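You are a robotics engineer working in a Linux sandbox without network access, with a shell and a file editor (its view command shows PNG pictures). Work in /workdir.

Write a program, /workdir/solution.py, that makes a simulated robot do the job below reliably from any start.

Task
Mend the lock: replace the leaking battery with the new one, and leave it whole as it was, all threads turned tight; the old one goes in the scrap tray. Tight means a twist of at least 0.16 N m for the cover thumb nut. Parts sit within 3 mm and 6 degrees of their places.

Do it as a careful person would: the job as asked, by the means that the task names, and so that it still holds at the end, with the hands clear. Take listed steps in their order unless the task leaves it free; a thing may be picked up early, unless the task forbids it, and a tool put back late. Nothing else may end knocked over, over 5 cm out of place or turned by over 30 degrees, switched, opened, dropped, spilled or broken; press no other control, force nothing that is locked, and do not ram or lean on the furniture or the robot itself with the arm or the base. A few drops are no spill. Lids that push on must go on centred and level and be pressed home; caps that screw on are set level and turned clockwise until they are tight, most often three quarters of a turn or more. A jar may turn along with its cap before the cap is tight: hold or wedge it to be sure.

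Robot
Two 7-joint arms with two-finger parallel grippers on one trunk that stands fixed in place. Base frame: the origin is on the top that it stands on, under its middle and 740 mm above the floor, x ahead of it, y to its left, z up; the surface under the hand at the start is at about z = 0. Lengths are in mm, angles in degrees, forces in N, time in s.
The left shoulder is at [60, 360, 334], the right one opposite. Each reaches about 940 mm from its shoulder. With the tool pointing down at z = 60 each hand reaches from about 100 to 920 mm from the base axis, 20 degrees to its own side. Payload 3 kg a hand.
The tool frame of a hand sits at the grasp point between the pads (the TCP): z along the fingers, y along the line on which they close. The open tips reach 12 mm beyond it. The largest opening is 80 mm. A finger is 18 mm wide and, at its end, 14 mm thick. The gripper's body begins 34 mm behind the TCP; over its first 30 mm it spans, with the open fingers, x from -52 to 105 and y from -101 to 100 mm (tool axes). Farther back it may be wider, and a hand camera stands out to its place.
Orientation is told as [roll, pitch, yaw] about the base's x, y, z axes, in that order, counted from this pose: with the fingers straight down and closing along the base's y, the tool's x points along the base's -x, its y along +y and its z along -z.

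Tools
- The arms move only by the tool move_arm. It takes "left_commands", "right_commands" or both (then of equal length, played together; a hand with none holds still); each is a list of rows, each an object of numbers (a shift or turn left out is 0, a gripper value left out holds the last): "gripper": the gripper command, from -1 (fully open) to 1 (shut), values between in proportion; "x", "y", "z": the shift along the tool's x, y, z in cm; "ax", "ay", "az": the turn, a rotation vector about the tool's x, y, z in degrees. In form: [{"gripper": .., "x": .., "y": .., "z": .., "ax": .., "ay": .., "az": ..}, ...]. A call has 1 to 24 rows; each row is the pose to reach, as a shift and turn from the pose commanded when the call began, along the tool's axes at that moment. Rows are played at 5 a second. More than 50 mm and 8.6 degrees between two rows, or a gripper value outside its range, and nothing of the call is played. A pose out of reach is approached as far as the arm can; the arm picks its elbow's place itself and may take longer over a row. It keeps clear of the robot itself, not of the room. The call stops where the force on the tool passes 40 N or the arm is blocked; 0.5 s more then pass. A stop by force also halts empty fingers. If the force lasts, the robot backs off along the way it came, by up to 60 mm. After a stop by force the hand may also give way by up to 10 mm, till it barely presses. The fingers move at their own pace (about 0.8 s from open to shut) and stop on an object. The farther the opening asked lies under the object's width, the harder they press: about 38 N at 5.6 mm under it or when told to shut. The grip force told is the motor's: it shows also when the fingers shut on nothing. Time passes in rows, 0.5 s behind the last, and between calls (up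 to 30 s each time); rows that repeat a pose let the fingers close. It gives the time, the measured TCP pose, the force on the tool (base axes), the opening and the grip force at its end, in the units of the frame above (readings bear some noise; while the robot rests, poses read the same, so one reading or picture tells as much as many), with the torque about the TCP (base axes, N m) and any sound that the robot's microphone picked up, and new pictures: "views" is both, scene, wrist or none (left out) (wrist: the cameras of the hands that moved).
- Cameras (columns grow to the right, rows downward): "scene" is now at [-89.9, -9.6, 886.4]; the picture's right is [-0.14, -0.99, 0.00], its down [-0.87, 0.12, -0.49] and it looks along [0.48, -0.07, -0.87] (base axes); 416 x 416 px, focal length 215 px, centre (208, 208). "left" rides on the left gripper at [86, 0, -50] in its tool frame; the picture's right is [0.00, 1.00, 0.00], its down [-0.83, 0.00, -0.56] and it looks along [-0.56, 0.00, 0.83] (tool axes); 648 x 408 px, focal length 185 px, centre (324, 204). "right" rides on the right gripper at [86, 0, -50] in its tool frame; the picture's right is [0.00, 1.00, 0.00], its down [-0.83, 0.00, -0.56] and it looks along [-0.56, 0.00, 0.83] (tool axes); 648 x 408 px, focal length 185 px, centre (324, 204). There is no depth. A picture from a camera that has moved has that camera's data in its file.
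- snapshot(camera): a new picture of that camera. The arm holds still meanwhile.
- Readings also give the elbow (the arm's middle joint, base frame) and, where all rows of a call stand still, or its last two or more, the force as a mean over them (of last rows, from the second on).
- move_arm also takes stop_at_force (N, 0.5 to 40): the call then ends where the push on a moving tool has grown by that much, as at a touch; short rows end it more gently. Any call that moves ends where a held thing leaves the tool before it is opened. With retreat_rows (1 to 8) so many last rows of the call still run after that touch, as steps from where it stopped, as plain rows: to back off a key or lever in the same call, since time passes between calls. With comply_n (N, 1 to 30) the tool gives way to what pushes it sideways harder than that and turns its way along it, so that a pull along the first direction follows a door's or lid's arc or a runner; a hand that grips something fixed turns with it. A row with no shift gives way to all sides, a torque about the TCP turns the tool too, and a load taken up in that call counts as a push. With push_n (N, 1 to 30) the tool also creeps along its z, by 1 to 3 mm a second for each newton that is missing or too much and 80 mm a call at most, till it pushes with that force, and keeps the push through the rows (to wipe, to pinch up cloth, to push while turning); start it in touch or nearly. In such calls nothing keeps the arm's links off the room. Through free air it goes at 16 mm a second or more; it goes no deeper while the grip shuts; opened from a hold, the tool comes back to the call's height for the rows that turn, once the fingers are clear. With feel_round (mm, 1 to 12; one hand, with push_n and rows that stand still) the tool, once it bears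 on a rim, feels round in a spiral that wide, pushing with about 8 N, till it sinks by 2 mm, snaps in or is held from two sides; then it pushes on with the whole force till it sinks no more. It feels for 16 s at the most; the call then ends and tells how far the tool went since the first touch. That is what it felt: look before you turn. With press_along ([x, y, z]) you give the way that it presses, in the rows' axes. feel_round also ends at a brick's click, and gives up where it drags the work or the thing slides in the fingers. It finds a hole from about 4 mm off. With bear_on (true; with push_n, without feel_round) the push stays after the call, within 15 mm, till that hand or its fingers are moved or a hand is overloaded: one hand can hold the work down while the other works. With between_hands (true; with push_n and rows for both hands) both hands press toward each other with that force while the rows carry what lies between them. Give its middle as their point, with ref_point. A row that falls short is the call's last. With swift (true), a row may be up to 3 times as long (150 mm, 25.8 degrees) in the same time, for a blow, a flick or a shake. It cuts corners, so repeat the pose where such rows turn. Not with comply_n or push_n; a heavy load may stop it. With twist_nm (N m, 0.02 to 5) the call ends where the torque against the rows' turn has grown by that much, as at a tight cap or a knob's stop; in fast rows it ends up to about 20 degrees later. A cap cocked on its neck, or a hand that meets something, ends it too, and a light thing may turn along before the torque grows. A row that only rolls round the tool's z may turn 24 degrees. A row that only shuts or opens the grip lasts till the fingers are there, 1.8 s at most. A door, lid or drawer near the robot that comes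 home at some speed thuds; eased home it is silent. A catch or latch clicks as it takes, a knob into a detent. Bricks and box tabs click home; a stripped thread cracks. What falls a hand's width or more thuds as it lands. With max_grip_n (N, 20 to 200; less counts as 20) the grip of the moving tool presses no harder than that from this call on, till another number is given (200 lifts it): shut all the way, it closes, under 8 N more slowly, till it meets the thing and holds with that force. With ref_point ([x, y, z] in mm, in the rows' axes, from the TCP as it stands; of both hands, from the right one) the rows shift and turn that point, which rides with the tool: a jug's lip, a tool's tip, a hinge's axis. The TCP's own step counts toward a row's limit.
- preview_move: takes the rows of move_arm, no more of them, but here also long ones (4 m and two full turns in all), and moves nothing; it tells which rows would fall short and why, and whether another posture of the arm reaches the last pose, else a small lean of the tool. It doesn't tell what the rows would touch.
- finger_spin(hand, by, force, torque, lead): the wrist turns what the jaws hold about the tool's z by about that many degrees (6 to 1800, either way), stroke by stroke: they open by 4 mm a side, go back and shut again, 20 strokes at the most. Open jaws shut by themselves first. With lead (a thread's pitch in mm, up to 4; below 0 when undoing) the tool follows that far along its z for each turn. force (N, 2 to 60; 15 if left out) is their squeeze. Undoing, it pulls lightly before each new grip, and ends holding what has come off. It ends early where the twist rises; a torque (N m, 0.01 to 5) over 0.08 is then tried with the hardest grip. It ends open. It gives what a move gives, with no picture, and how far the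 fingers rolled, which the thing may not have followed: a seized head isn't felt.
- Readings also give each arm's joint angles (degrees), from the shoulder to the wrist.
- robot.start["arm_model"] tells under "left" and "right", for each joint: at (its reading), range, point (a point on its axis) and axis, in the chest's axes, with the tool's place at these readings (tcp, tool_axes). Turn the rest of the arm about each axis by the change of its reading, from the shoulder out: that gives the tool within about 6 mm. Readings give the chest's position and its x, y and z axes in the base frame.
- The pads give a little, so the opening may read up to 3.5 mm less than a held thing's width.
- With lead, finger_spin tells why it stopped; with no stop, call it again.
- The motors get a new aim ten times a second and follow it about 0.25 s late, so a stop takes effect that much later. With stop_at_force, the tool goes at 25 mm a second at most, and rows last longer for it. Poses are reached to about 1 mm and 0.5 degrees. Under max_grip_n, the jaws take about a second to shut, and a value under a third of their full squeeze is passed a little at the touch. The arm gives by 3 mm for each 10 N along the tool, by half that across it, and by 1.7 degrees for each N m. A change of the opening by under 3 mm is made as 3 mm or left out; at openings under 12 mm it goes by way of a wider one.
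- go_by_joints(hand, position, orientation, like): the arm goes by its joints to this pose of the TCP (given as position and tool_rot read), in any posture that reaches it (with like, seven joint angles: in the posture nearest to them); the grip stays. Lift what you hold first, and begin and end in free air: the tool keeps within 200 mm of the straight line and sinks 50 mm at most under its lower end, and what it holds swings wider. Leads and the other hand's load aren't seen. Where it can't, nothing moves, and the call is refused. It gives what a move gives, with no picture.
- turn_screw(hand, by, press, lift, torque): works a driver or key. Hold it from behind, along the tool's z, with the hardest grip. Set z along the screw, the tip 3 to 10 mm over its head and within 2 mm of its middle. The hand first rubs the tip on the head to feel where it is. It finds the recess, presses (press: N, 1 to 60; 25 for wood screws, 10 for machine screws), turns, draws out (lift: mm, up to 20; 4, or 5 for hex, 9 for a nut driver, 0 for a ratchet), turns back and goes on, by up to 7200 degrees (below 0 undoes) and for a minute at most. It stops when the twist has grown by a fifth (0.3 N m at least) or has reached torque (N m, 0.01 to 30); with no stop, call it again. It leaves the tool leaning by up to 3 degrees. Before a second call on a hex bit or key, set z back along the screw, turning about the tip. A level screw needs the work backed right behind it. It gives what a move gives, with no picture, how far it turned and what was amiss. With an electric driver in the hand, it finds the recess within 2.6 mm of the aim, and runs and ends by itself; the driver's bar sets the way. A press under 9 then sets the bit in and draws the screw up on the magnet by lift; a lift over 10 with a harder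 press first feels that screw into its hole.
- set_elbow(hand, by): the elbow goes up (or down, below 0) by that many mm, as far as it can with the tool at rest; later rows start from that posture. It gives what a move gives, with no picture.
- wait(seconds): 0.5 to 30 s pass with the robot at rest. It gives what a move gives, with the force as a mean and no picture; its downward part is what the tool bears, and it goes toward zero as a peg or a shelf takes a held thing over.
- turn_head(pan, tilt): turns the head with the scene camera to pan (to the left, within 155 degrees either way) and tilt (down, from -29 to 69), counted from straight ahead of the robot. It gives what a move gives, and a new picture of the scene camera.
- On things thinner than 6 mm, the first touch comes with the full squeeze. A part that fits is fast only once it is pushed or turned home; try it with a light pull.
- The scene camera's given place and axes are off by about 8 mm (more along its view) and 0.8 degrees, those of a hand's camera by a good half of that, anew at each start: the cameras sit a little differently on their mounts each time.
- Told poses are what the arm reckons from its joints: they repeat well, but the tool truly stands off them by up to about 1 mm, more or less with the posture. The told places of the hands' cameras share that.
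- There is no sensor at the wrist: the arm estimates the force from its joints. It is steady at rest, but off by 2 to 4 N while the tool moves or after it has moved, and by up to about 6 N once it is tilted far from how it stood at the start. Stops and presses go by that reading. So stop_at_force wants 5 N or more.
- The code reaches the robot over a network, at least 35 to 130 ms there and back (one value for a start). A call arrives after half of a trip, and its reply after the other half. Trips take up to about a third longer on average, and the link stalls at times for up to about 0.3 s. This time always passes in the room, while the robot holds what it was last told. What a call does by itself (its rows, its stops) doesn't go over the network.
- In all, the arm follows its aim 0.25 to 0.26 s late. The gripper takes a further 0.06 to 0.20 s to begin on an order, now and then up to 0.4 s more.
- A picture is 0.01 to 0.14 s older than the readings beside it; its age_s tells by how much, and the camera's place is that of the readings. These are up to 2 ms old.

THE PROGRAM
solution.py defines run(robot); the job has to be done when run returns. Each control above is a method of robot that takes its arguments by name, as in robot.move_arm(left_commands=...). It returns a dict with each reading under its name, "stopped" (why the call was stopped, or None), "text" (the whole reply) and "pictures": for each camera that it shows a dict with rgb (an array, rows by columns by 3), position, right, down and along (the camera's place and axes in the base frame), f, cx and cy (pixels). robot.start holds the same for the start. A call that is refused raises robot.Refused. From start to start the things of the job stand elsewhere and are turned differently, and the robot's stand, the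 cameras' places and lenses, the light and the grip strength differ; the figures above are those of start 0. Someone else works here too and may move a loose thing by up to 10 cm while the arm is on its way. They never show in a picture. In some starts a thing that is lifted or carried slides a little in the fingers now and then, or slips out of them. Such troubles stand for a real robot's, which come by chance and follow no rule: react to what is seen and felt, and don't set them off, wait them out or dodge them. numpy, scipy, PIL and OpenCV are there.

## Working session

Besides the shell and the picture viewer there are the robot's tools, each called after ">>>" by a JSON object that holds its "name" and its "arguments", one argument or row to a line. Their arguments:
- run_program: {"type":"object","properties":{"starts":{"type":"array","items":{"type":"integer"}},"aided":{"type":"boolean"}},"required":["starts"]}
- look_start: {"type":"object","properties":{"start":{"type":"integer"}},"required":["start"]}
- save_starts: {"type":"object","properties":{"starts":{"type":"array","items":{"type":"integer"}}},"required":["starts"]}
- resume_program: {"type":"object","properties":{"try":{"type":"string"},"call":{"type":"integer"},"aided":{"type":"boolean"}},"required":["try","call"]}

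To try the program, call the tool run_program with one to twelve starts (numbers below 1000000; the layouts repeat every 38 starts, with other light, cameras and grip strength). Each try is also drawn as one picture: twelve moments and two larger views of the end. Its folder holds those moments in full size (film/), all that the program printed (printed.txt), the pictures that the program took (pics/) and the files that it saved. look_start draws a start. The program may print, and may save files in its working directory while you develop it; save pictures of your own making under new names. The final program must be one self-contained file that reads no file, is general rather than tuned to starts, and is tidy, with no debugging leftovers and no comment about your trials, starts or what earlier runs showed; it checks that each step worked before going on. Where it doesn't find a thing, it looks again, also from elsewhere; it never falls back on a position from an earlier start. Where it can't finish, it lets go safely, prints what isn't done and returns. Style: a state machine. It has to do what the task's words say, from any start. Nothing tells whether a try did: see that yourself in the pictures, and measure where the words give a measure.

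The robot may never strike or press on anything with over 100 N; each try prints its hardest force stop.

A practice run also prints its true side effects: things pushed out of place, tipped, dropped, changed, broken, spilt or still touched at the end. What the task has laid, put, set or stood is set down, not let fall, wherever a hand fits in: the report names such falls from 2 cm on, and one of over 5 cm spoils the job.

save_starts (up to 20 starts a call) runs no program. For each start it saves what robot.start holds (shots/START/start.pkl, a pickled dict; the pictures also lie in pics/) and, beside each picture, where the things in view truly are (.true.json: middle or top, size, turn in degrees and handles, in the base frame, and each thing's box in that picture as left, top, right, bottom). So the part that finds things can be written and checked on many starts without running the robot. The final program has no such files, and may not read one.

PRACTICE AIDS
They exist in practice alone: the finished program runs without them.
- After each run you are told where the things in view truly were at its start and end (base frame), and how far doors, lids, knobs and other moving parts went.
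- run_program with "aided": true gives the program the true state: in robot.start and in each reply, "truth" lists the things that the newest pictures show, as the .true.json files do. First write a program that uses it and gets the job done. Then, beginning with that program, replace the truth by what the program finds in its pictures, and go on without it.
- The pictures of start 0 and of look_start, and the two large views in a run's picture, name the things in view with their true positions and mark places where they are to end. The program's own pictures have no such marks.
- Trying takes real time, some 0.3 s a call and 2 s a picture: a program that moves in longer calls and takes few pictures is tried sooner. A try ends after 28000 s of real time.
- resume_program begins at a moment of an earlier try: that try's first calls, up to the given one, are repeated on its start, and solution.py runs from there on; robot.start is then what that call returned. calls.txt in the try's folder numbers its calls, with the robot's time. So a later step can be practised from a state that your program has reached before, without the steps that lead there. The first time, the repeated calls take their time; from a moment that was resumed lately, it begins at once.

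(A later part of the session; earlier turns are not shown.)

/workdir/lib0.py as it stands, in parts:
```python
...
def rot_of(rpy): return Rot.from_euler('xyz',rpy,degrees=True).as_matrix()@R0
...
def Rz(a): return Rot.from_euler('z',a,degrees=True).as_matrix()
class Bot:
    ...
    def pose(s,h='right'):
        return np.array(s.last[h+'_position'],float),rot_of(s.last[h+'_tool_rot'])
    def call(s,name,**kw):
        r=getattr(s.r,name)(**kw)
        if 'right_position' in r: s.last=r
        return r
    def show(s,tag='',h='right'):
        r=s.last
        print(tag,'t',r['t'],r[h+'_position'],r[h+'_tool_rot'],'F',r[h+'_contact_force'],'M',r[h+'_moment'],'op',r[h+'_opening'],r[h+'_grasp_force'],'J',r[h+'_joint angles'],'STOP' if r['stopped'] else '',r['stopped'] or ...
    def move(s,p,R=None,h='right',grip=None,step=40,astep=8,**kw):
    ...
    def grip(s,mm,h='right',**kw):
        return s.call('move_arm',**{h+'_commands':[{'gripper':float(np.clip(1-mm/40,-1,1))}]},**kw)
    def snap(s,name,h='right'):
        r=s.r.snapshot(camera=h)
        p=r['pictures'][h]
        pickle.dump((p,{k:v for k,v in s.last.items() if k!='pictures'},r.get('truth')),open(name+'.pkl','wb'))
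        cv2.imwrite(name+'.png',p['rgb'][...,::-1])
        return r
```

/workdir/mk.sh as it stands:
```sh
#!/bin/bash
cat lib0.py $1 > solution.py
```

```bash
cd /workdir; ls runs/004_start0 runs/004_start0/*/ | head -80; sed -n 2,45p runs/004_start0/printed.txt | cut -c1-400; cat runs/004_start0/calls.txt | head -5 | cut -c1-300
```

```text
runs/004_start0:
calls.txt
film
film.png
leaf0.pkl
leaf0.png
leaf1.pkl
leaf1.png
leaf2.pkl
leaf2.png
leaf3.pkl
leaf3.png
leaf4.pkl
leaf4.png
leaf5.pkl
leaf5.png
leaf6.pkl
leaf6.png
leaf7.pkl
leaf7.png
leaf8.pkl
leaf8.png
leaf9.pkl
leaf9.png
lock0.pkl
lock0.png
lock1.pkl
lock1.png
lock2.pkl
lock2.png
lock3.pkl
lock3.png
lock4.pkl
lock4.png
lock5.pkl
lock5.png
pics
printed.txt
solution.py

runs/004_start0/film/:
00_0s.png
01_6s.png
02_6s.png
03_12s.png
04_12s.png
05_17s.png
06_17s.png
07_22s.png
08_22s.png
09_32s.png
10_32s.png
11_32s.png

runs/004_start0/pics/:
000_left.json
000_left.png
000_right.json
000_right.png
000_scene.json
000_scene.png
002_right.json
002_right.png
004_right.json
004_right.png
006_right.json
006_right.png
009_right.json
009_right.png
011_right.json
011_right.png
013_right.json
013_right.png
016_right.json
016_right.png
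018_right.json
018_right.png
020_right.json
020_right.png
023_right.json
t: 1.6
left_position: [644.6, 211.2, 314.4]
left_tool_rot: [0.0, 0.1, 0.0]
left_contact_force: [0.1, -0.1, 0.3]
left_moment: [-0.21, 0.03, -0.04]
left_opening: 80.1
left_grasp_force: 0.1
left_joint angles: [9.7, 10.4, 4.9, 107.8, -1.0, 61.9, 14.9]
left_elbow: [194.8, 329.9, 630.0]
right_position: [399.4, -230.3, 329.7]
right_tool_rot: [-0.1, -25.1, -7.0]
right_contact_force: [1.7, -1.7, -1.0]
right_moment: [0.23, 0.09, -0.03]
right_opening: 80.1
right_grasp_force: 0.0
right_joint angles: [7.2, -47.3, 19.4, 166.3, 2.7, 37.3, 28.6]
right_elbow: [-121.1, -354.9, 605.8]
right joints allow a turn about the tool's z of: [130.0, -280.0]
chest position: [-0.2, 0.0, 333.9]
chest axes: [[1.0, -0.0001, 0.0], [0.0001, 1.0, 0.0], [0.0, 0.0, 1.0]]
head pan, tilt: [-7.8, 60.9]
dict_keys(['stopped', 'text', 't', 'left_position', 'left_tool_rot', 'left_contact_force', 'left_moment', 'left_opening', 'left_grasp_force', 'left_joint angles', 'left_elbow', 'right_position', 'right_tool_rot', 'right_contact_force', 'right_moment', 'right_opening', 'right_grasp_force', 'right_joint angles', 'right_elbow', "right joints allow a turn about the tool's z of", 'chest position', 'che
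taken dict_keys(['stopped', 'text', 'taken', 'truth', 'pictures'])
 t 3.3 [510.1, -362.2, 289.9] [0.1, -9.8, -7.1] F [1.2, -1.7, 0.3] M [0.3, 0.27, 0.13] op 80.1 0.0 J [-2.3, -18.2, 2.3, 147.8, -0.6, 40.6, 7.5]  
 t 4.9 [525.1, -227.9, 289.4] [-0.2, -10.0, -7.2] F [1.0, -1.3, 0.8] M [0.18, 0.08, 0.13] op 80.1 0.0 J [2.9, -12.4, 13.8, 141.5, -1.9, 41.4, 25.2]  
 t 6.4 [541.2, -93.8, 290.9] [-0.2, -10.1, -6.7] F [1.2, -0.5, -0.3] M [0.13, 0.01, -0.01] op 80.1 0.1 J [7.8, -0.7, 22.5, 127.9, -8.4, 45.0, 42.5]  
 t 8.7 [474.7, -358.6, 223.0] [0.4, -10.2, -6.9] F [3.3, -0.6, -1.8] M [-0.08, 0.37, 0.12] op 80.1 0.0 J [-1.7, -16.8, 2.2, 158.2, -0.6, 28.4, 7.9]  
 t 10.2 [490.9, -223.1, 225.4] [-0.2, -9.6, -7.2] F [0.8, -2.2, 0.0] M [0.21, -0.05, 0.08] op 80.1 0.0 J [3.3, -10.5, 15.5, 150.4, -3.1, 31.2, 28.5]  
 t 11.6 [506.9, -90.0, 225.5] [0.0, -10.0, -7.0] F [0.7, -1.9, 0.0] M [0.17, 0.13, 0.17] op 80.1 0.0 J [7.9, 1.3, 24.2, 136.6, -11.9, 35.0, 48.4]  
 t 13.7 [450.7, -355.3, 158.3] [0.4, -10.0, -6.9] F [1.6, -0.2, -0.2] M [-0.05, 0.28, 0.12] op 80.1 0.2 J [-2.3, -9.4, 3.1, 164.1, -1.7, 15.3, 9.2]  
 t 15.2 [466.0, -220.1, 160.1] [-0.3, -10.0, -7.2] F [0.7, -2.5, 1.4] M [0.21, 0.05, 0.09] op 80.1 0.0 J [1.3, -3.9, 17.8, 156.3, -10.9, 18.9, 36.4]  
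 t 16.7 [482.0, -87.6, 159.9] [0.0, -10.0, -6.9] F [1.6, -2.1, -0.6] M [0.34, 0.18, 0.05] op 80.1 0.1 J [8.7, 7.3, 23.7, 141.4, -21.8, 25.7, 58.2]  
 t 19.4 [356.0, -110.3, 220.3] [-0.3, 0.1, -13.1] F [1.7, 1.4, -0.1] M [0.0, 0.14, 0.14] op 80.1 0.0 J [14.2, -19.5, 27.4, 155.7, 12.9, 42.8, 43.7]  
 t 20.9 [300.0, -110.0, 200.9] [0.0, 29.8, -12.7] F [0.5, 1.2, 0.1] M [0.04, -0.06, 0.02] op 80.1 0.2 J [17.2, -11.3, 19.0, 150.7, 28.3, 64.3, 29.9]  
 t 22.3 [344.7, -160.6, 139.5] [0.1, 0.6, -13.3] F [1.3, 1.1, -0.3] M [-0.19, 0.04, 0.16] op 80.1 0.0 J [12.4, -11.5, 25.4, 165.2, 12.5, 26.0, 39.3]  
 t 23.8 [369.9, -40.1, 129.1] [-0.6, -0.1, -12.9] F [0.2, 0.5, 0.6] M [-0.08, 0.04, 0.04] op 80.1 0.0 J [13.1, 6.2, 31.8, 147.6, -7.9, 27.8, 64.6]  
 t 26.9 [355.3, -110.2, 159.6] [-0.2, -0.3, 77.3] F [1.8, -0.7, -0.4] M [0.01, 0.01, 0.06] op 80.1 0.1 J [14.7, -9.3, 27.1, 158.5, 8.6, 29.7, -43.2]  
 t 32.3 [355.9, -159.7, 149.7] [-0.2, 0.1, -103.1] F [2.0, -0.4, 1.1] M [0.17, 0.27, -0.11] op 80.1 0.1 J [72.3, -14.4, -42.9, 163.2, -20.0, 28.9, -208.9]  
[{'name': 'door lock', 'centre': [356.0, -110.0, 48.0], 'size': [300.0, 110.0, 96.0], 'yaw': -103.0, 'tilt': 0, 'foot_top_z': [0.0, 96.0]}, {'name': 'new battery', 'centre': [264.0, -368.0, 17.0], 'size': [105.0, 30.0, 17.0], 'yaw': -15.0, 'tilt': 0, 'foot_top_z': [8.0, 25.0]}, {'name': 'lock cover', 'centre': [356.0, -110.0, 55.0], 'size': [270.0, 58.0, 36.0], 'yaw': -103.0, 'tilt': 0, 'foot_top_
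1 1.6 s move_arm
2 1.7 s snapshot
3 3.3 s move_arm
4 3.4 s snapshot
5 4.9 s move_arm
```

```bash
cd /workdir; cat > v_leaf.py <<'E'
import pickle,cv2,numpy as np
def load(n): return pickle.load(open(f'runs/004_start0/{n}.pkl','rb'))[0]
# rectify to leaflet plane
yaw=np.radians(-7); u=np.array([np.cos(yaw),np.sin(yaw),0]); v=np.array([-u[1],u[0],0])
c=np.array([605,-238,0.])
ims=[]
for k in range(1,10):
    ims.append(load('leaf%d'%k)['rgb'][::-1,::-1])
im=np.vstack([np.hstack(ims[r*3:r*3+3][::-1]) for r in range(3)])
im=np.clip((im/255.)**0.7*255*1.2,0,255).astype(np.uint8)
cv2.imwrite('v/leaf.png',im[...,::-1])
E
python3 v_leaf.py
```

```text
(no output)
```

View /workdir/v/leaf.png

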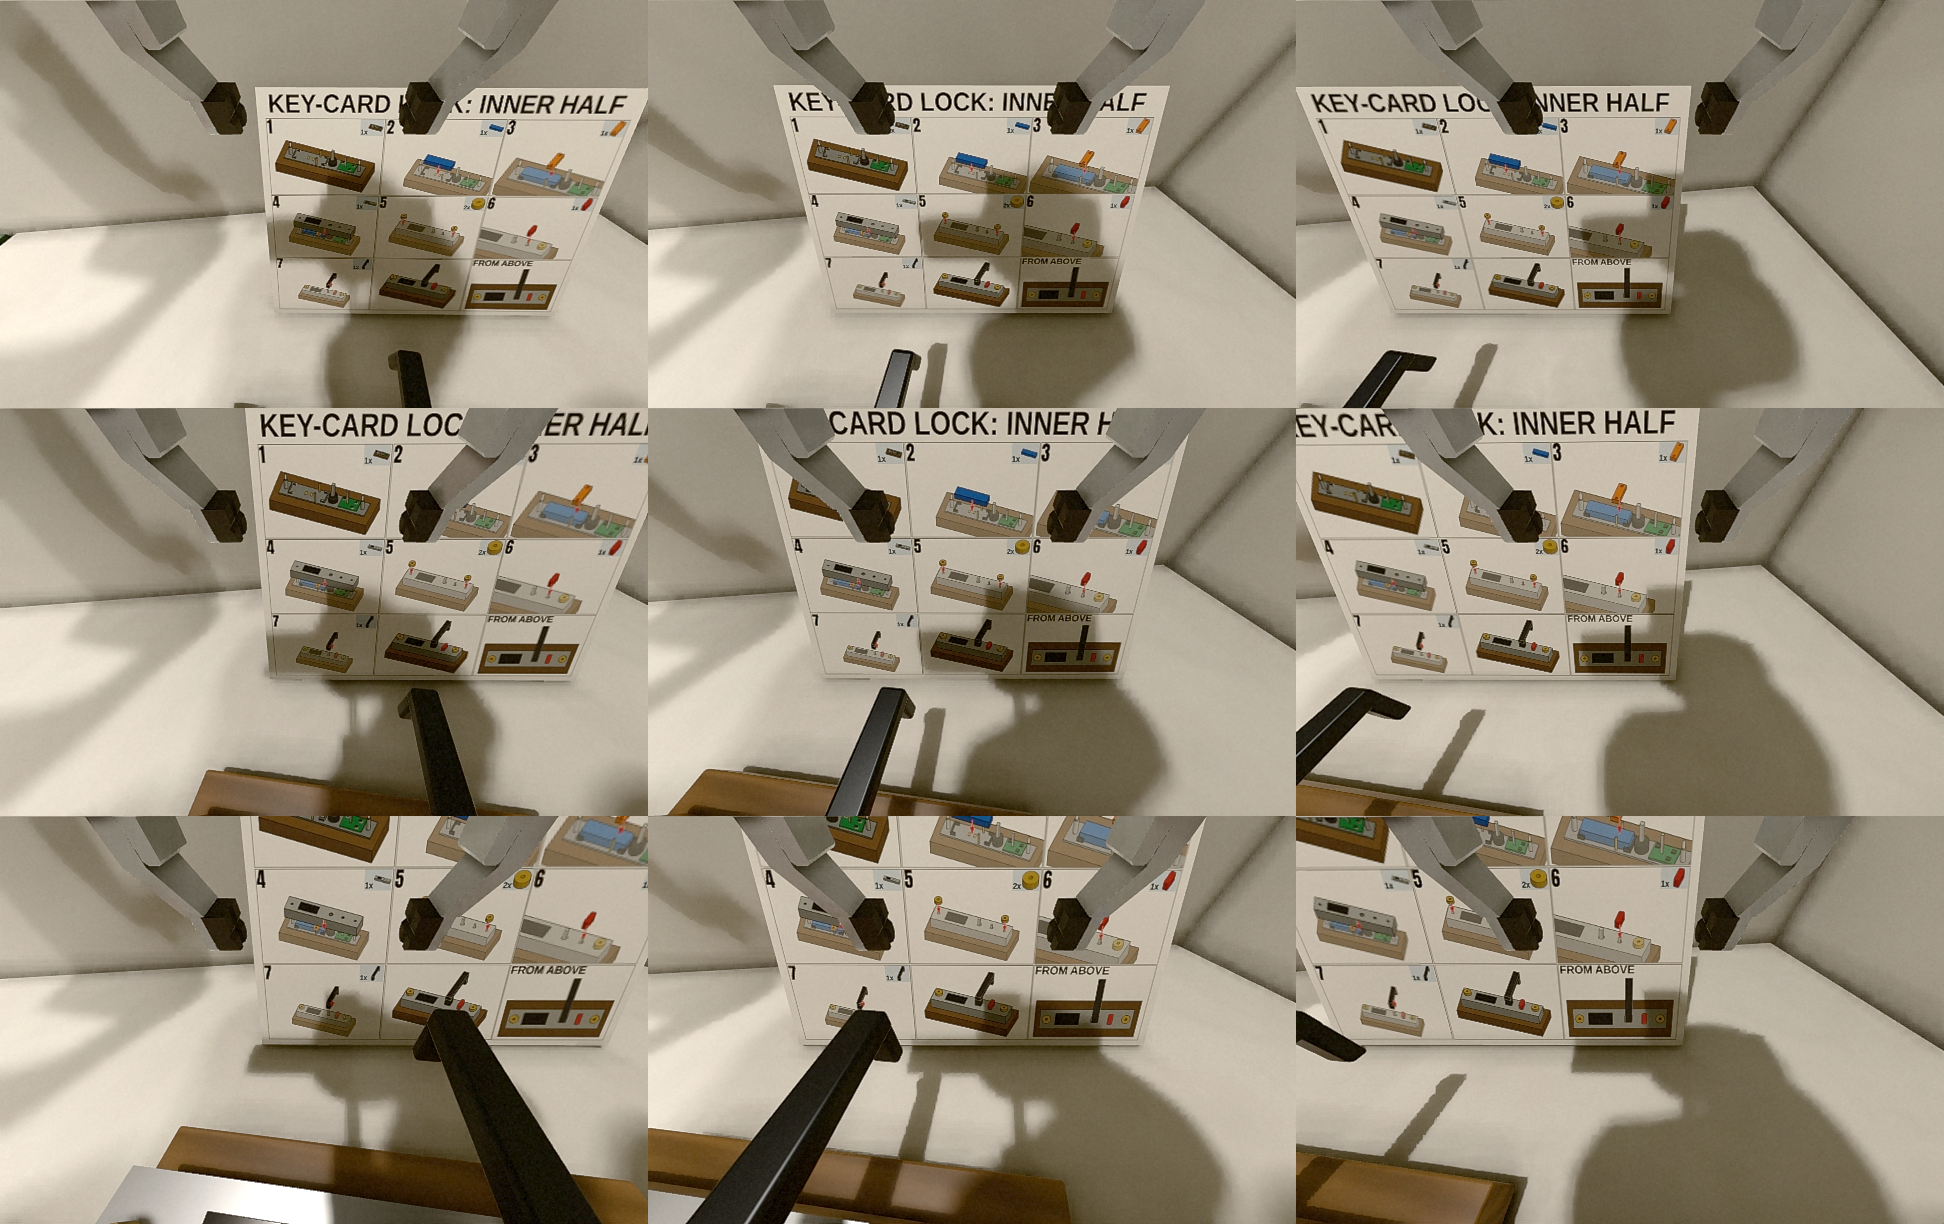

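```bash
cd /workdir; cat > grid.py <<'E'
import sys,cv2,numpy as np
# grid.py out cols scale gamma files...
out=sys.argv[1]; cols=int(sys.argv[2]); sc=float(sys.argv[3]); g=float(sys.argv[4])
ims=[]
for f in sys.argv[5:]:
    crop=None
    if ':' in f: f,c=f.split(':'); crop=list(map(int,c.split(',')))
    im=cv2.imread(f)
    if crop: im=im[crop[1]:crop[3],crop[0]:crop[2]]
    im=cv2.resize(im,None,fx=sc,fy=sc,interpolation=cv2.INTER_CUBIC if sc>=1 else cv2.INTER_AREA)
    im=np.clip((im/255.)**g*255,0,255).astype(np.uint8)
    cv2.putText(im,'/'.join(f.split('/')[-2:])[:-4],(3,14),0,0.45,(0,255,255),1)
    ims.append(im)
H=max(i.shape[0] for i in ims); W=max(i.shape[1] for i in ims)
ims=[cv2.copyMakeBorder(i,0,H-i.shape[0],0,W-i.shape[1],0) for i in ims]
while len(ims)%cols: ims.append(ims[0]*0)
cv2.imwrite(out,np.vstack([np.hstack(ims[r:r+cols]) for r in range(0,len(ims),cols)]))
E
python3 grid.py v/a.png 2 1.3 0.7 runs/004_start0/lock?.png
```

```text
(no output)
```

View /workdir/v/a.png

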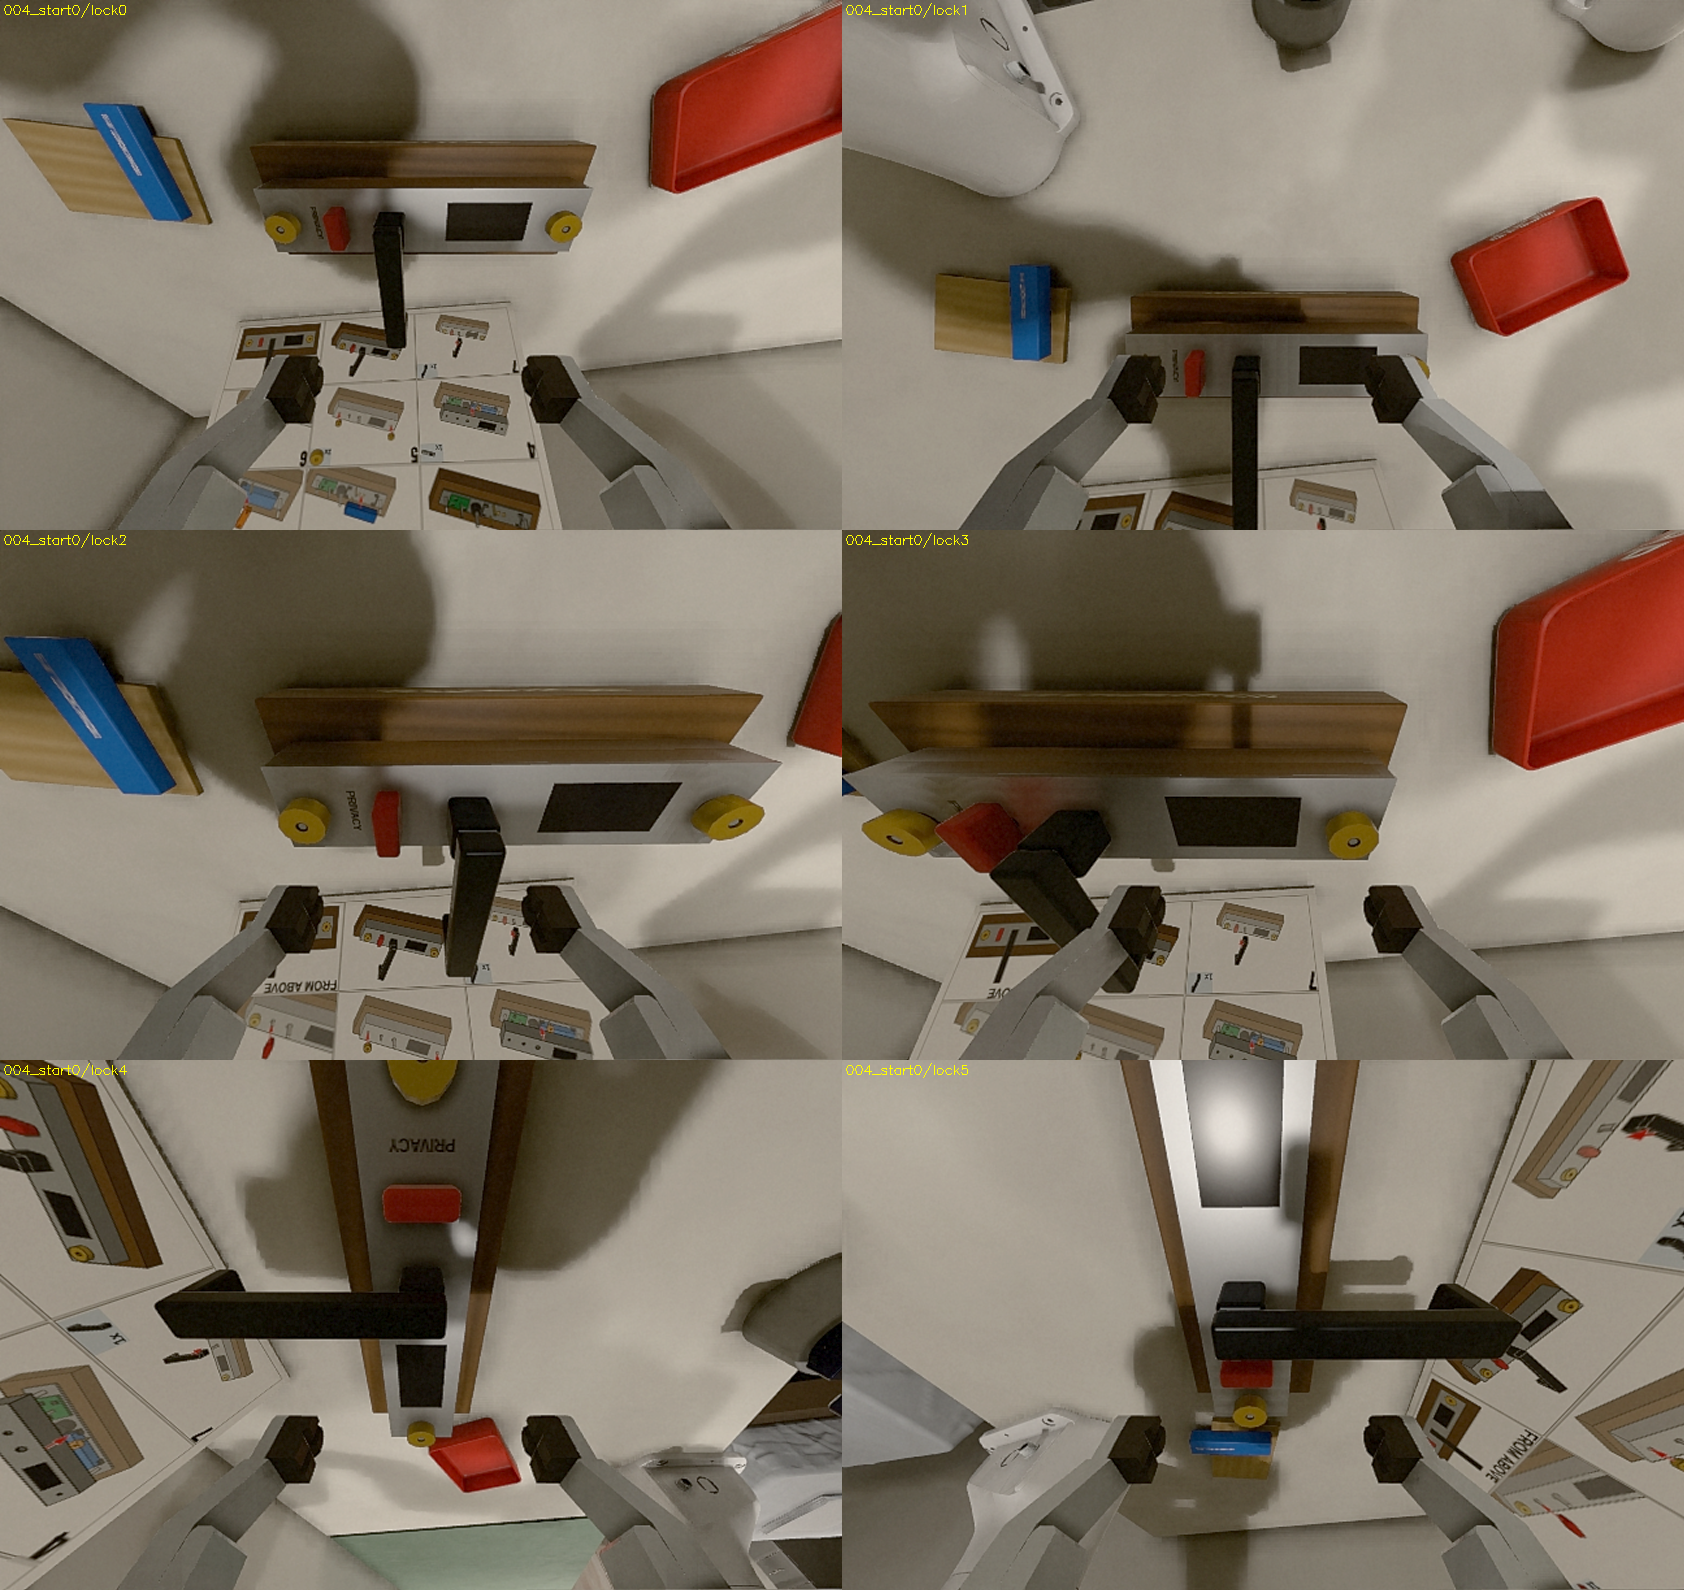

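View /workdir/runs/004_start0/film.png

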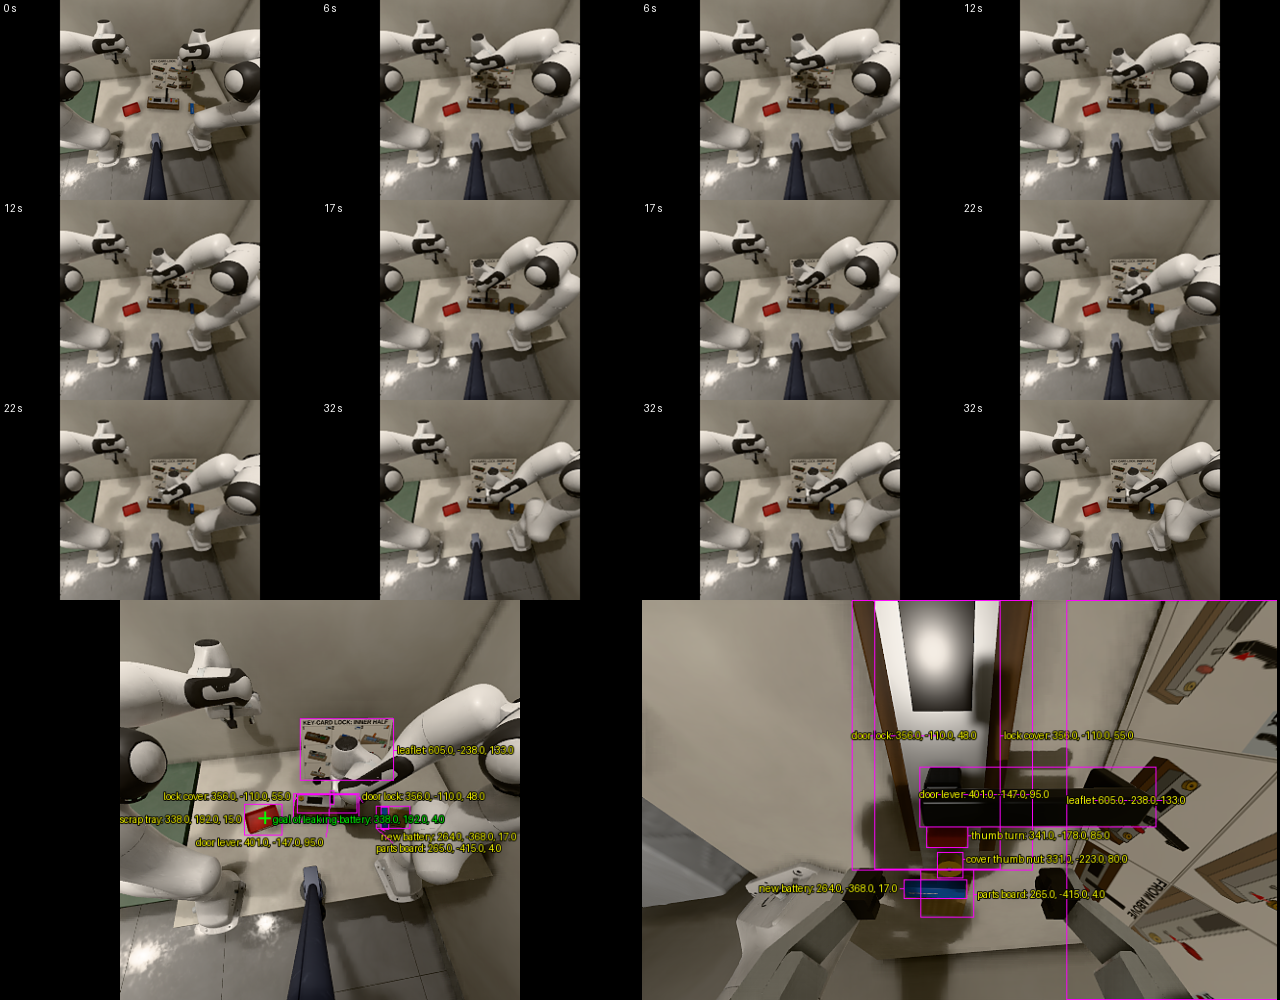

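```bash
cd /workdir; cat > e2.py <<'E'
def run(robot):
    b=Bot(robot)
    u=np.array([np.cos(np.radians(-7)),np.sin(np.radians(-7)),0]); v=np.array([-u[1],u[0],0])
    c=np.array([605,-238,0.])-96*u
    th=np.radians(28)
    up=u*np.sin(th)+np.array([0,0,np.cos(th)]); n=-u*np.cos(th)+np.array([0,0,np.sin(th)])
    b.move([480,-238,320],rot_of([0,-45,-7]))
    k=0
    for s,dys in((250,(-135,0,135)),(175,(135,0,-135))):
        for dy in dys:
            b.move(c+up*s+v*dy+n*35,rot_of([0,-45 if s>200 else -30,-7]),stop_at_force=8); b.show()
            b.snap('leaf%d'%k); k+=1
E
./mk.sh e2.py
```

```text
(no output)
```

>>> {"name": "run_program", "arguments": {
  "starts": [0],
  "aided": true
}}

```text
start 0: the program ran to its end; ended at 38 s after 13 calls; force stops 0; side effects: none; picture: runs/005_start0/film.png
truly, at the start (base frame, mm): door lock middle [356.0, -110.0, 48.0], turned -103.0 degrees; new battery middle [264.0, -368.0, 17.0], turned -15.0 degrees; lock cover middle [356.0, -110.0, 55.0], turned -103.0 degrees; door lever middle [401.0, -147.0, 95.0], turned -103.0 degrees; lock scrap top [338.0, 192.0, 4.0], turned -77.0 degrees; leaflet middle [605.0, -238.0, 133.0], turned -97.0 degrees; parts board middle [265.0, -415.0, 4.0], turned -110.0 degrees; scrap tray middle [338.0, 192.0, 15.0], turned -77.0 degrees
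truly, at the end (base frame, mm): door lock middle [356.0, -110.0, 48.0], turned -103.0 degrees; new battery middle [264.0, -368.0, 17.0], turned -15.0 degrees; lock cover middle [356.0, -110.0, 55.0], turned -103.0 degrees; door lever middle [401.0, -147.0, 95.0], turned -103.0 degrees; lock scrap top [338.0, 192.0, 4.0], turned -77.0 degrees; leaflet middle [605.0, -238.0, 133.0], turned -97.0 degrees; parts board middle [265.0, -415.0, 4.0], turned -110.0 degrees; scrap tray middle [338.0, 192.0, 15.0], turned -77.0 degrees
 t 9.8 [580.1, -370.8, 237.7] [0.0, -45.2, -7.0] F [-0.1, -1.8, 0.4] M [-0.24, 0.09, 0.22] op 80.1 0.0 J [-100.0, -10.8, 96.9, 156.1, -12.1, -23.1, 21.5]  
 t 15.9 [594.4, -236.2, 236.8] [0.0, -44.7, -6.9] F [2.0, -3.2, -2.5] M [-0.1, -0.17, 0.23] op 80.1 0.0 J [-84.8, -22.4, 101.1, 150.0, 0.1, -14.5, 32.0]  
 t 21.9 [612.5, -103.2, 236.9] [-0.1, -45.2, -6.9] F [1.2, -3.1, -0.7] M [-0.12, 0.03, 0.3] op 80.1 0.1 J [-81.2, -34.2, 109.4, 136.4, 6.9, -2.6, 41.8]  
 t 25.6 [577.1, -98.8, 171.4] [0.0, -30.1, -7.1] F [1.1, -1.8, -0.5] M [0.16, 0.12, 0.33] op 80.1 0.0 J [-93.0, -26.4, 124.1, 136.8, 7.3, 5.5, 38.3]  
 t 31.7 [560.4, -232.8, 170.7] [0.1, -30.1, -7.1] F [0.4, -0.3, 1.5] M [-0.1, 0.17, 0.1] op 80.1 0.1 J [-99.5, -16.1, 117.9, 150.6, 2.4, -4.9, 27.4]  
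 t 37.8 [544.9, -366.3, 171.3] [0.0, -30.1, -7.1] F [2.6, -2.7, -0.8] M [0.18, 0.28, 0.17] op 80.1 0.0 J [-126.1, -6.6, 124.1, 157.1, -11.4, -11.0, 18.5]
```

```bash
cd /workdir; cat > v_leaf.py <<'E'
import pickle,cv2,numpy as np
def load(n): return pickle.load(open(f'runs/005_start0/{n}.pkl','rb'))[0]
u=np.array([np.cos(np.radians(-7)),np.sin(np.radians(-7)),0]); v=np.array([-u[1],u[0],0])
c=np.array([605,-238,0.])-96*u
th=np.radians(34)
up=u*np.sin(th)+np.array([0,0,np.cos(th)])
out=[]
for k,(s,dy) in zip((2,1,0,3,4,5),((225,135),(225,0),(225,-135),(140,135),(140,0),(140,-135))):
    p=load('leaf%d'%k)
    a,b=np.meshgrid(np.arange(85,-85,-0.22),np.arange(60,-60,-0.22))
    P=c+up*(s+b)[...,None]+v*(dy+a)[...,None]-p['position']
    z=P@p['along']; x=P@p['right']/z*p['f']+p['cx']; y=P@p['down']/z*p['f']+p['cy']
    im=cv2.remap(p['rgb'],x.astype('f'),y.astype('f'),cv2.INTER_CUBIC)
    out.append(np.clip((im/255.)**0.7*255*1.2,0,255).astype(np.uint8))
cv2.imwrite('v/leaf.png',np.vstack([np.hstack(out[r*2:r*2+2]) for r in range(3)])[...,::-1])
E
python3 v_leaf.py
```

```text
(no output)
```

View /workdir/v/leaf.png

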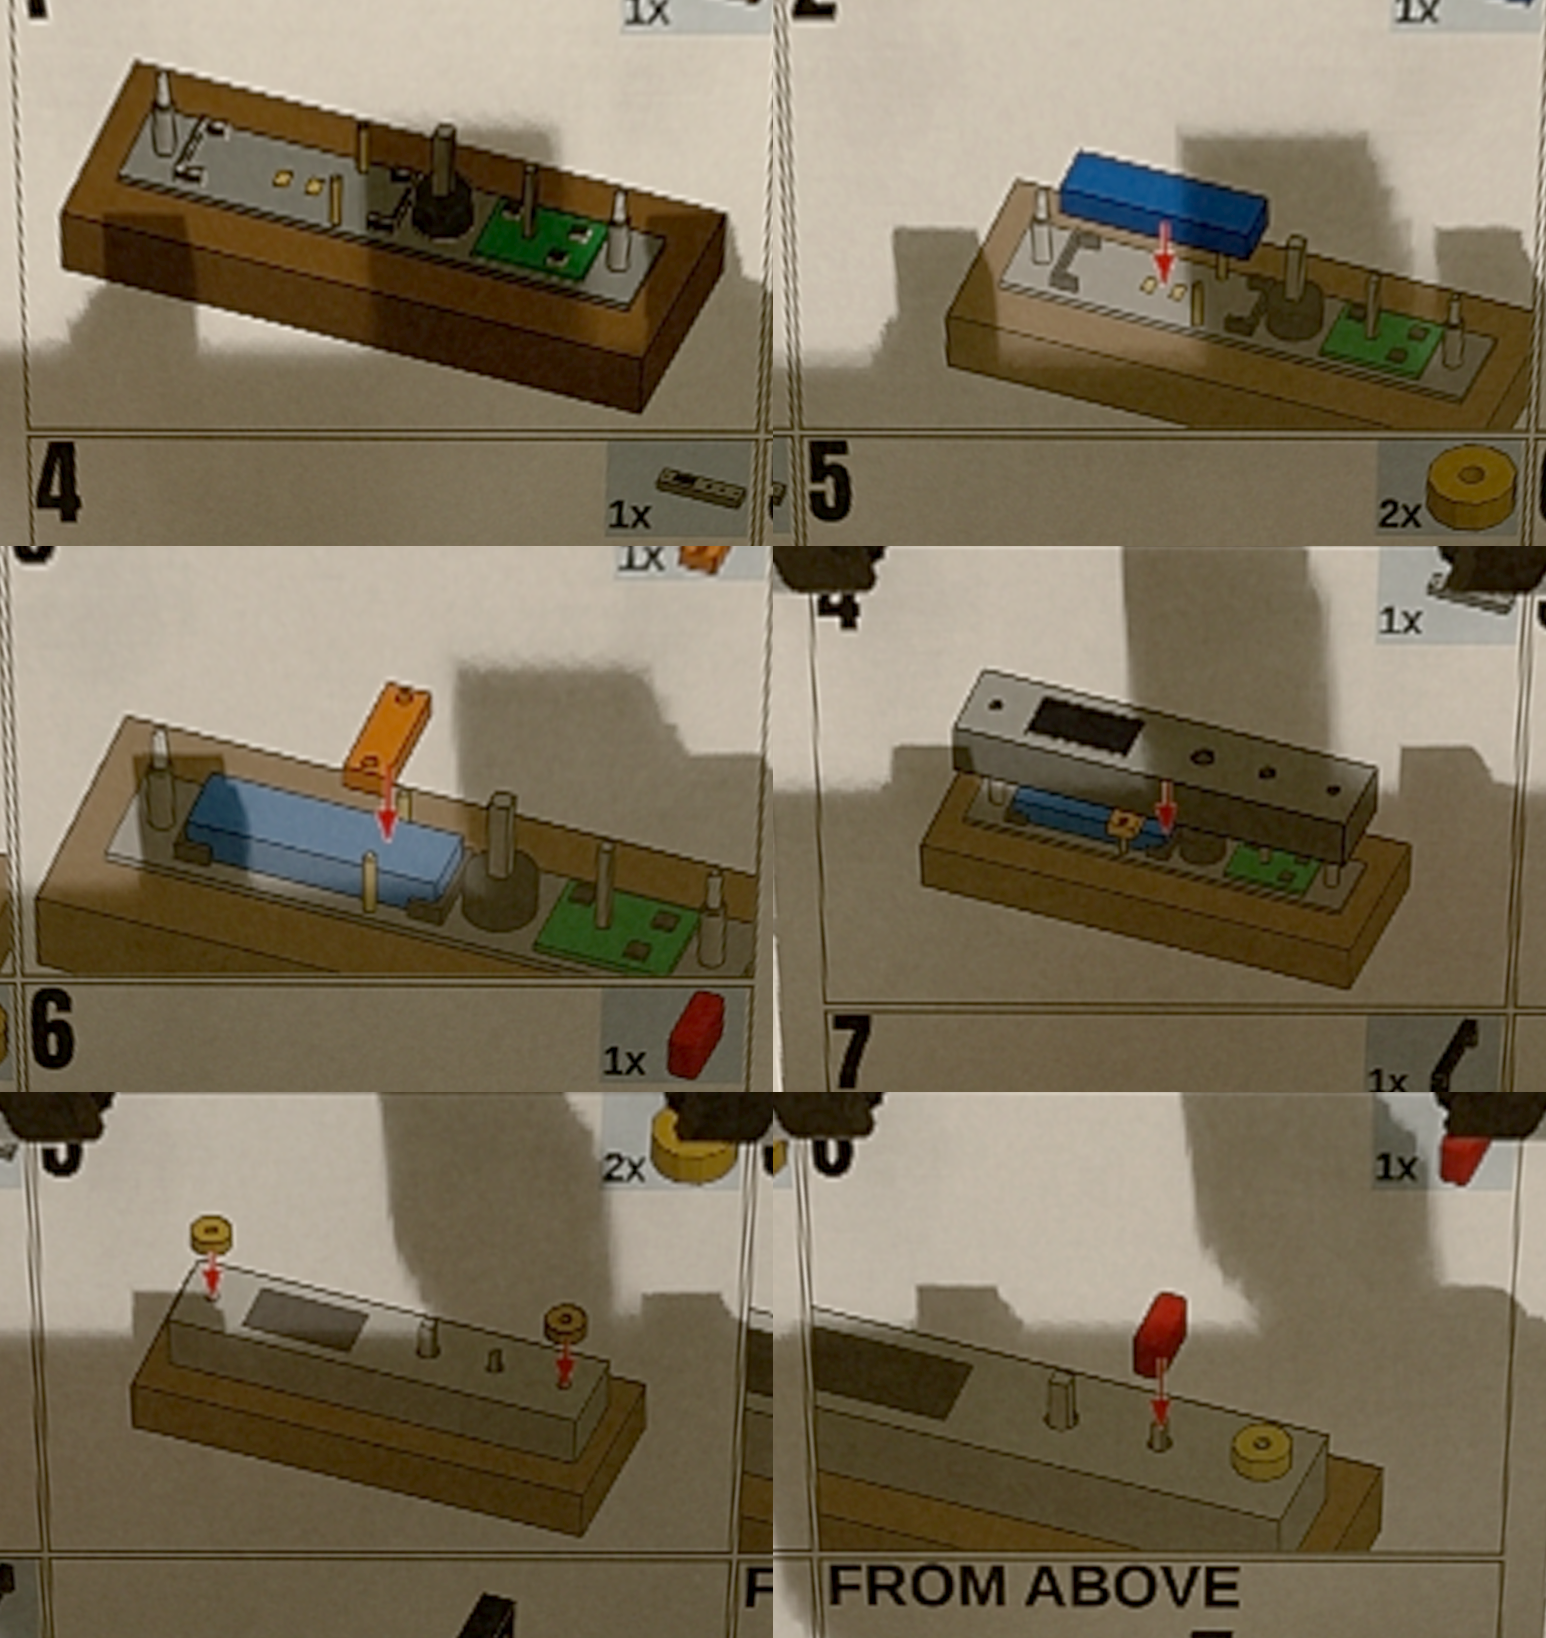

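```bash
cd /workdir; cat >> lib0.py <<'E'
def thing(r,name):
    return [t for t in r['truth'] if t['name']==name]
def pt(r,*names):
    for t in r.get('truth',[]):
        if not names or t['name'] in names: print('    T',t['name'],t.get('centre'),t['size'],'yaw',t['yaw'],'tilt',t.get('tilt'),t.get('foot_top_z'))
class Frame:
    def __init__(s,c,yaw): s.c=np.array([c[0],c[1],0.]); s.yaw=yaw; s.R=Rz(yaw)
    def p(s,l,w,z): return s.c+s.R@np.array([l,w,z],float)
    def inv(s,p): return s.R.T@(np.array(p,float)-s.c)
    def tool(s,a=0,pitch=0): return Rz(s.yaw+90+a)@rot_of([0,pitch,0])
def fine(b,p,R,n=3,h='right'):
    for i in range(n):
        b.move(p,R,h); q,Q=b.pose(h)
        e=np.linalg.norm(q-p); a=np.degrees(Rot.from_matrix(Q.T@R).magnitude())
        print('   fine',np.round(q-p,1),round(a,2))
        if e<0.25 and a<0.25: break
E
cat > e3.py <<'E'
def run(robot):
    b=Bot(robot)
    L=Frame([356,-110],-103)
    R=L.tool()
    b.move(L.p(26,0,200),R,grip=0); 
    fine(b,L.p(26,0,135),R,5); b.snap('a0')
    fine(b,L.p(26,0,100),R,5); b.snap('a1')
    r=b.grip(0); b.show('grip'); print(r['text']); b.snap('a2')
    for i in range(8):
        r=b.call('move_arm',right_commands=[{'z':-0.4},{'z':-0.4},{'z':-0.4}]); b.show('up')
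        if 'sound' in r['text']: print(r['text'])
    r=b.snap('a3'); pt(r)
    b.move(L.p(26,0,170),R)
    r=b.snap('a4'); pt(r,'door lever')
    b.move([250,100,170],R)
    b.move([250,100,50],R)
    r=b.move([250,100,15],R,stop_at_force=5); b.show('down'); r=b.snap('a5'); pt(r,'door lever')
    b.grip(40); r=b.snap('a6'); pt(r,'door lever')
    b.move([250,100,100],R); r=b.snap('a7'); pt(r,'door lever')
    b.move([250,100,170],R)
    b.move(L.p(70,0,170),R); fine(b,L.p(70,0,115),R); b.snap('b0')
    fine(b,L.p(70,0,89),R); b.snap('b1')
    r=b.grip(0); b.show('grip'); b.snap('b2')
    for i in range(6):
        r=b.call('move_arm',right_commands=[{'z':-0.4},{'z':-0.4},{'z':-0.4}]); b.show('up')
    r=b.snap('b3'); pt(r,'thumb turn','door lock')
    b.move(L.p(70,0,170),R)
    b.move([220,-200,170],R)
    b.move([220,-200,30],R)
    r=b.move([220,-200,10],R,stop_at_force=5); b.show('down'); r=b.snap('b4'); pt(r,'thumb turn')
    b.grip(40); r=b.snap('b5'); pt(r,'thumb turn')
    b.move([220,-200,170],R)
    b.move(L.p(116,0,170),R); fine(b,L.p(116,0,115),R); b.snap('c0')
    fine(b,L.p(116,0,87),R); b.snap('c1')
E
./mk.sh e3.py
```

```text
(no output)
```

>>> {"name": "run_program", "arguments": {
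  "starts": [0],
  "aided": true
}}

```text
start 0: the program ran to its end; ended at 61 s after 70 calls; force stops 1, the hardest at 40 N; side effects: none; picture: runs/006_start0/film.png
truly, at the start (base frame, mm): door lock middle [356.0, -110.0, 48.0], turned -103.0 degrees; new battery middle [264.0, -368.0, 17.0], turned -15.0 degrees; lock cover middle [356.0, -110.0, 55.0], turned -103.0 degrees; door lever middle [401.0, -147.0, 95.0], turned -103.0 degrees; lock scrap top [338.0, 192.0, 4.0], turned -77.0 degrees; leaflet middle [605.0, -238.0, 133.0], turned -97.0 degrees; parts board middle [265.0, -415.0, 4.0], turned -110.0 degrees; scrap tray middle [338.0, 192.0, 15.0], turned -77.0 degrees
truly, at the end (base frame, mm): door lock middle [356.0, -110.0, 48.0], turned -103.0 degrees; new battery middle [264.0, -368.0, 17.0], turned -15.0 degrees; lock cover middle [356.0, -110.0, 55.0], turned -103.0 degrees; cover thumb nut middle [330.0, -223.0, 80.0], turned -102.0 degrees; thumb turn middle [253.0, -193.0, 11.0], turned -103.0 degrees; door lever middle [300.0, 88.0, 21.0], turned -103.0 degrees; lock scrap top [338.0, 192.0, 4.0], turned -77.0 degrees; parts board middle [265.0, -415.0, 4.0], turned -110.0 degrees; leaflet middle [605.0, -238.0, 133.0], turned -97.0 degrees; scrap tray middle [338.0, 192.0, 15.0], turned -77.0 degrees
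99.8, 26.2] [0.1, 0.0, -13.1] F [1.1, -1.2, 1.4] M [0.12, 0.07, 0.14] op 22.7 37.9 J [38.4, 30.9, 24.2, 133.7, -35.5, 21.3, 106.1] STOP stopped in row 1 (right hand): the force on the tool changed by as much as was asked; the commanded pose now lies on the row's line, as far along as the tool got
    T door lever [300.0, 88.0, 21.0] [23.0, 126.0, 42.0] yaw -103.0 tilt 0 [0.0, 42.0]
    T door lever [300.0, 88.0, 21.0] [23.0, 126.0, 42.0] yaw -103.0 tilt 0 [0.0, 42.0]
    T door lever [300.0, 88.0, 21.0] [23.0, 126.0, 42.0] yaw -103.0 tilt 0 [0.0, 42.0]
   fine [ 0.3 -0.3 -1. ] 0.45
   fine [-0.5 -0.1  0.9] 0.14
   fine [-0.2 -0.2 -0.6] 0.22
   fine [ 1.2 -0.2  9.9] 0.46
   fine [ 0.5 -0.3  1.6] 0.3
   fine [-0.2  0.5 -0.8] 0.41
grip t 40.6 [339.1, -178.0, 87.1] [0.3, -0.1, -13.3] F [1.1, -0.3, -1.2] M [-0.01, 0.1, 0.27] op 12.5 38.0 J [7.9, -0.5, 25.5, 167.9, 1.5, 12.3, 45.2]  
up t 41.9 [338.7, -178.0, 91.7] [0.3, -0.1, -13.2] F [1.2, -0.5, 0.1] M [0.06, 0.14, 0.08] op 12.5 38.0 J [8.4, -1.7, 25.7, 168.0, 3.7, 13.4, 43.7]  
up t 43.1 [339.1, -178.0, 95.1] [0.3, -0.1, -13.2] F [1.1, 0.4, -1.6] M [-0.03, 0.17, -0.01] op 12.5 37.6 J [8.8, -2.7, 25.7, 168.1, 5.2, 14.2, 42.7]  
up t 44.3 [338.9, -178.0, 99.5] [0.3, -0.1, -13.2] F [-0.6, -0.6, 0.6] M [0.07, -0.02, -0.08] op 12.5 38.5 J [9.3, -3.9, 25.6, 168.1, 6.8, 15.2, 41.6]  
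up t 45.4 [339.1, -178.1, 104.0] [0.3, -0.1, -13.2] F [1.0, -0.8, -0.9] M [0.16, 0.11, -0.05] op 12.5 37.9 J [9.8, -5.0, 25.5, 168.1, 8.1, 16.3, 40.7]  
up t 46.6 [339.0, -178.0, 107.2] [0.3, -0.1, -13.2] F [0.6, -1.6, -0.6] M [0.25, 0.0, 0.04] op 12.5 37.3 J [10.2, -5.9, 25.3, 168.2, 9.0, 17.1, 40.1]  
up t 47.8 [339.2, -178.2, 111.2] [0.3, -0.1, -13.2] F [0.6, -1.7, -1.7] M [0.16, 0.04, 0.1] op 12.5 37.8 J [10.7, -7.0, 25.1, 168.2, 9.9, 18.1, 39.4]  
    T door lock [356.0, -110.0, 48.0] [300.0, 110.0, 96.0] yaw -103.0 tilt 0 [0.0, 96.0]
    T thumb turn [341.0, -179.0, 109.0] [13.0, 32.0, 22.0] yaw -103.0 tilt 0 [98.0, 120.0]
down t 52.7 [251.2, -192.7, 164.6] [-0.2, 0.0, -12.8] F [1.5, -0.1, -0.1] M [0.01, 0.08, 0.21] op 12.5 37.4 J [-15.6, -98.8, 81.8, 173.8, 82.6, 99.7, 3.4]  
    T thumb turn [253.0, -193.0, 163.0] [13.0, 32.0, 22.0] yaw -103.0 tilt 0 [152.0, 174.0]
    T thumb turn [253.0, -193.0, 11.0] [13.0, 32.0, 22.0] yaw -103.0 tilt 0 [0.0, 22.0]
   fine [-0.1  0.4 -0.3] 0.51
   fine [ 0.1 -0.5 -0.2] 0.59
   fine [ 0.1 -0.1  0.3] 0.45
   fine [-0.2 -0.5 -0.1] 0.32
   fine [-0.5  0.7 -0.1] 0.32
   fine [ 0.5 -0.5 -0.1] 0.32
```

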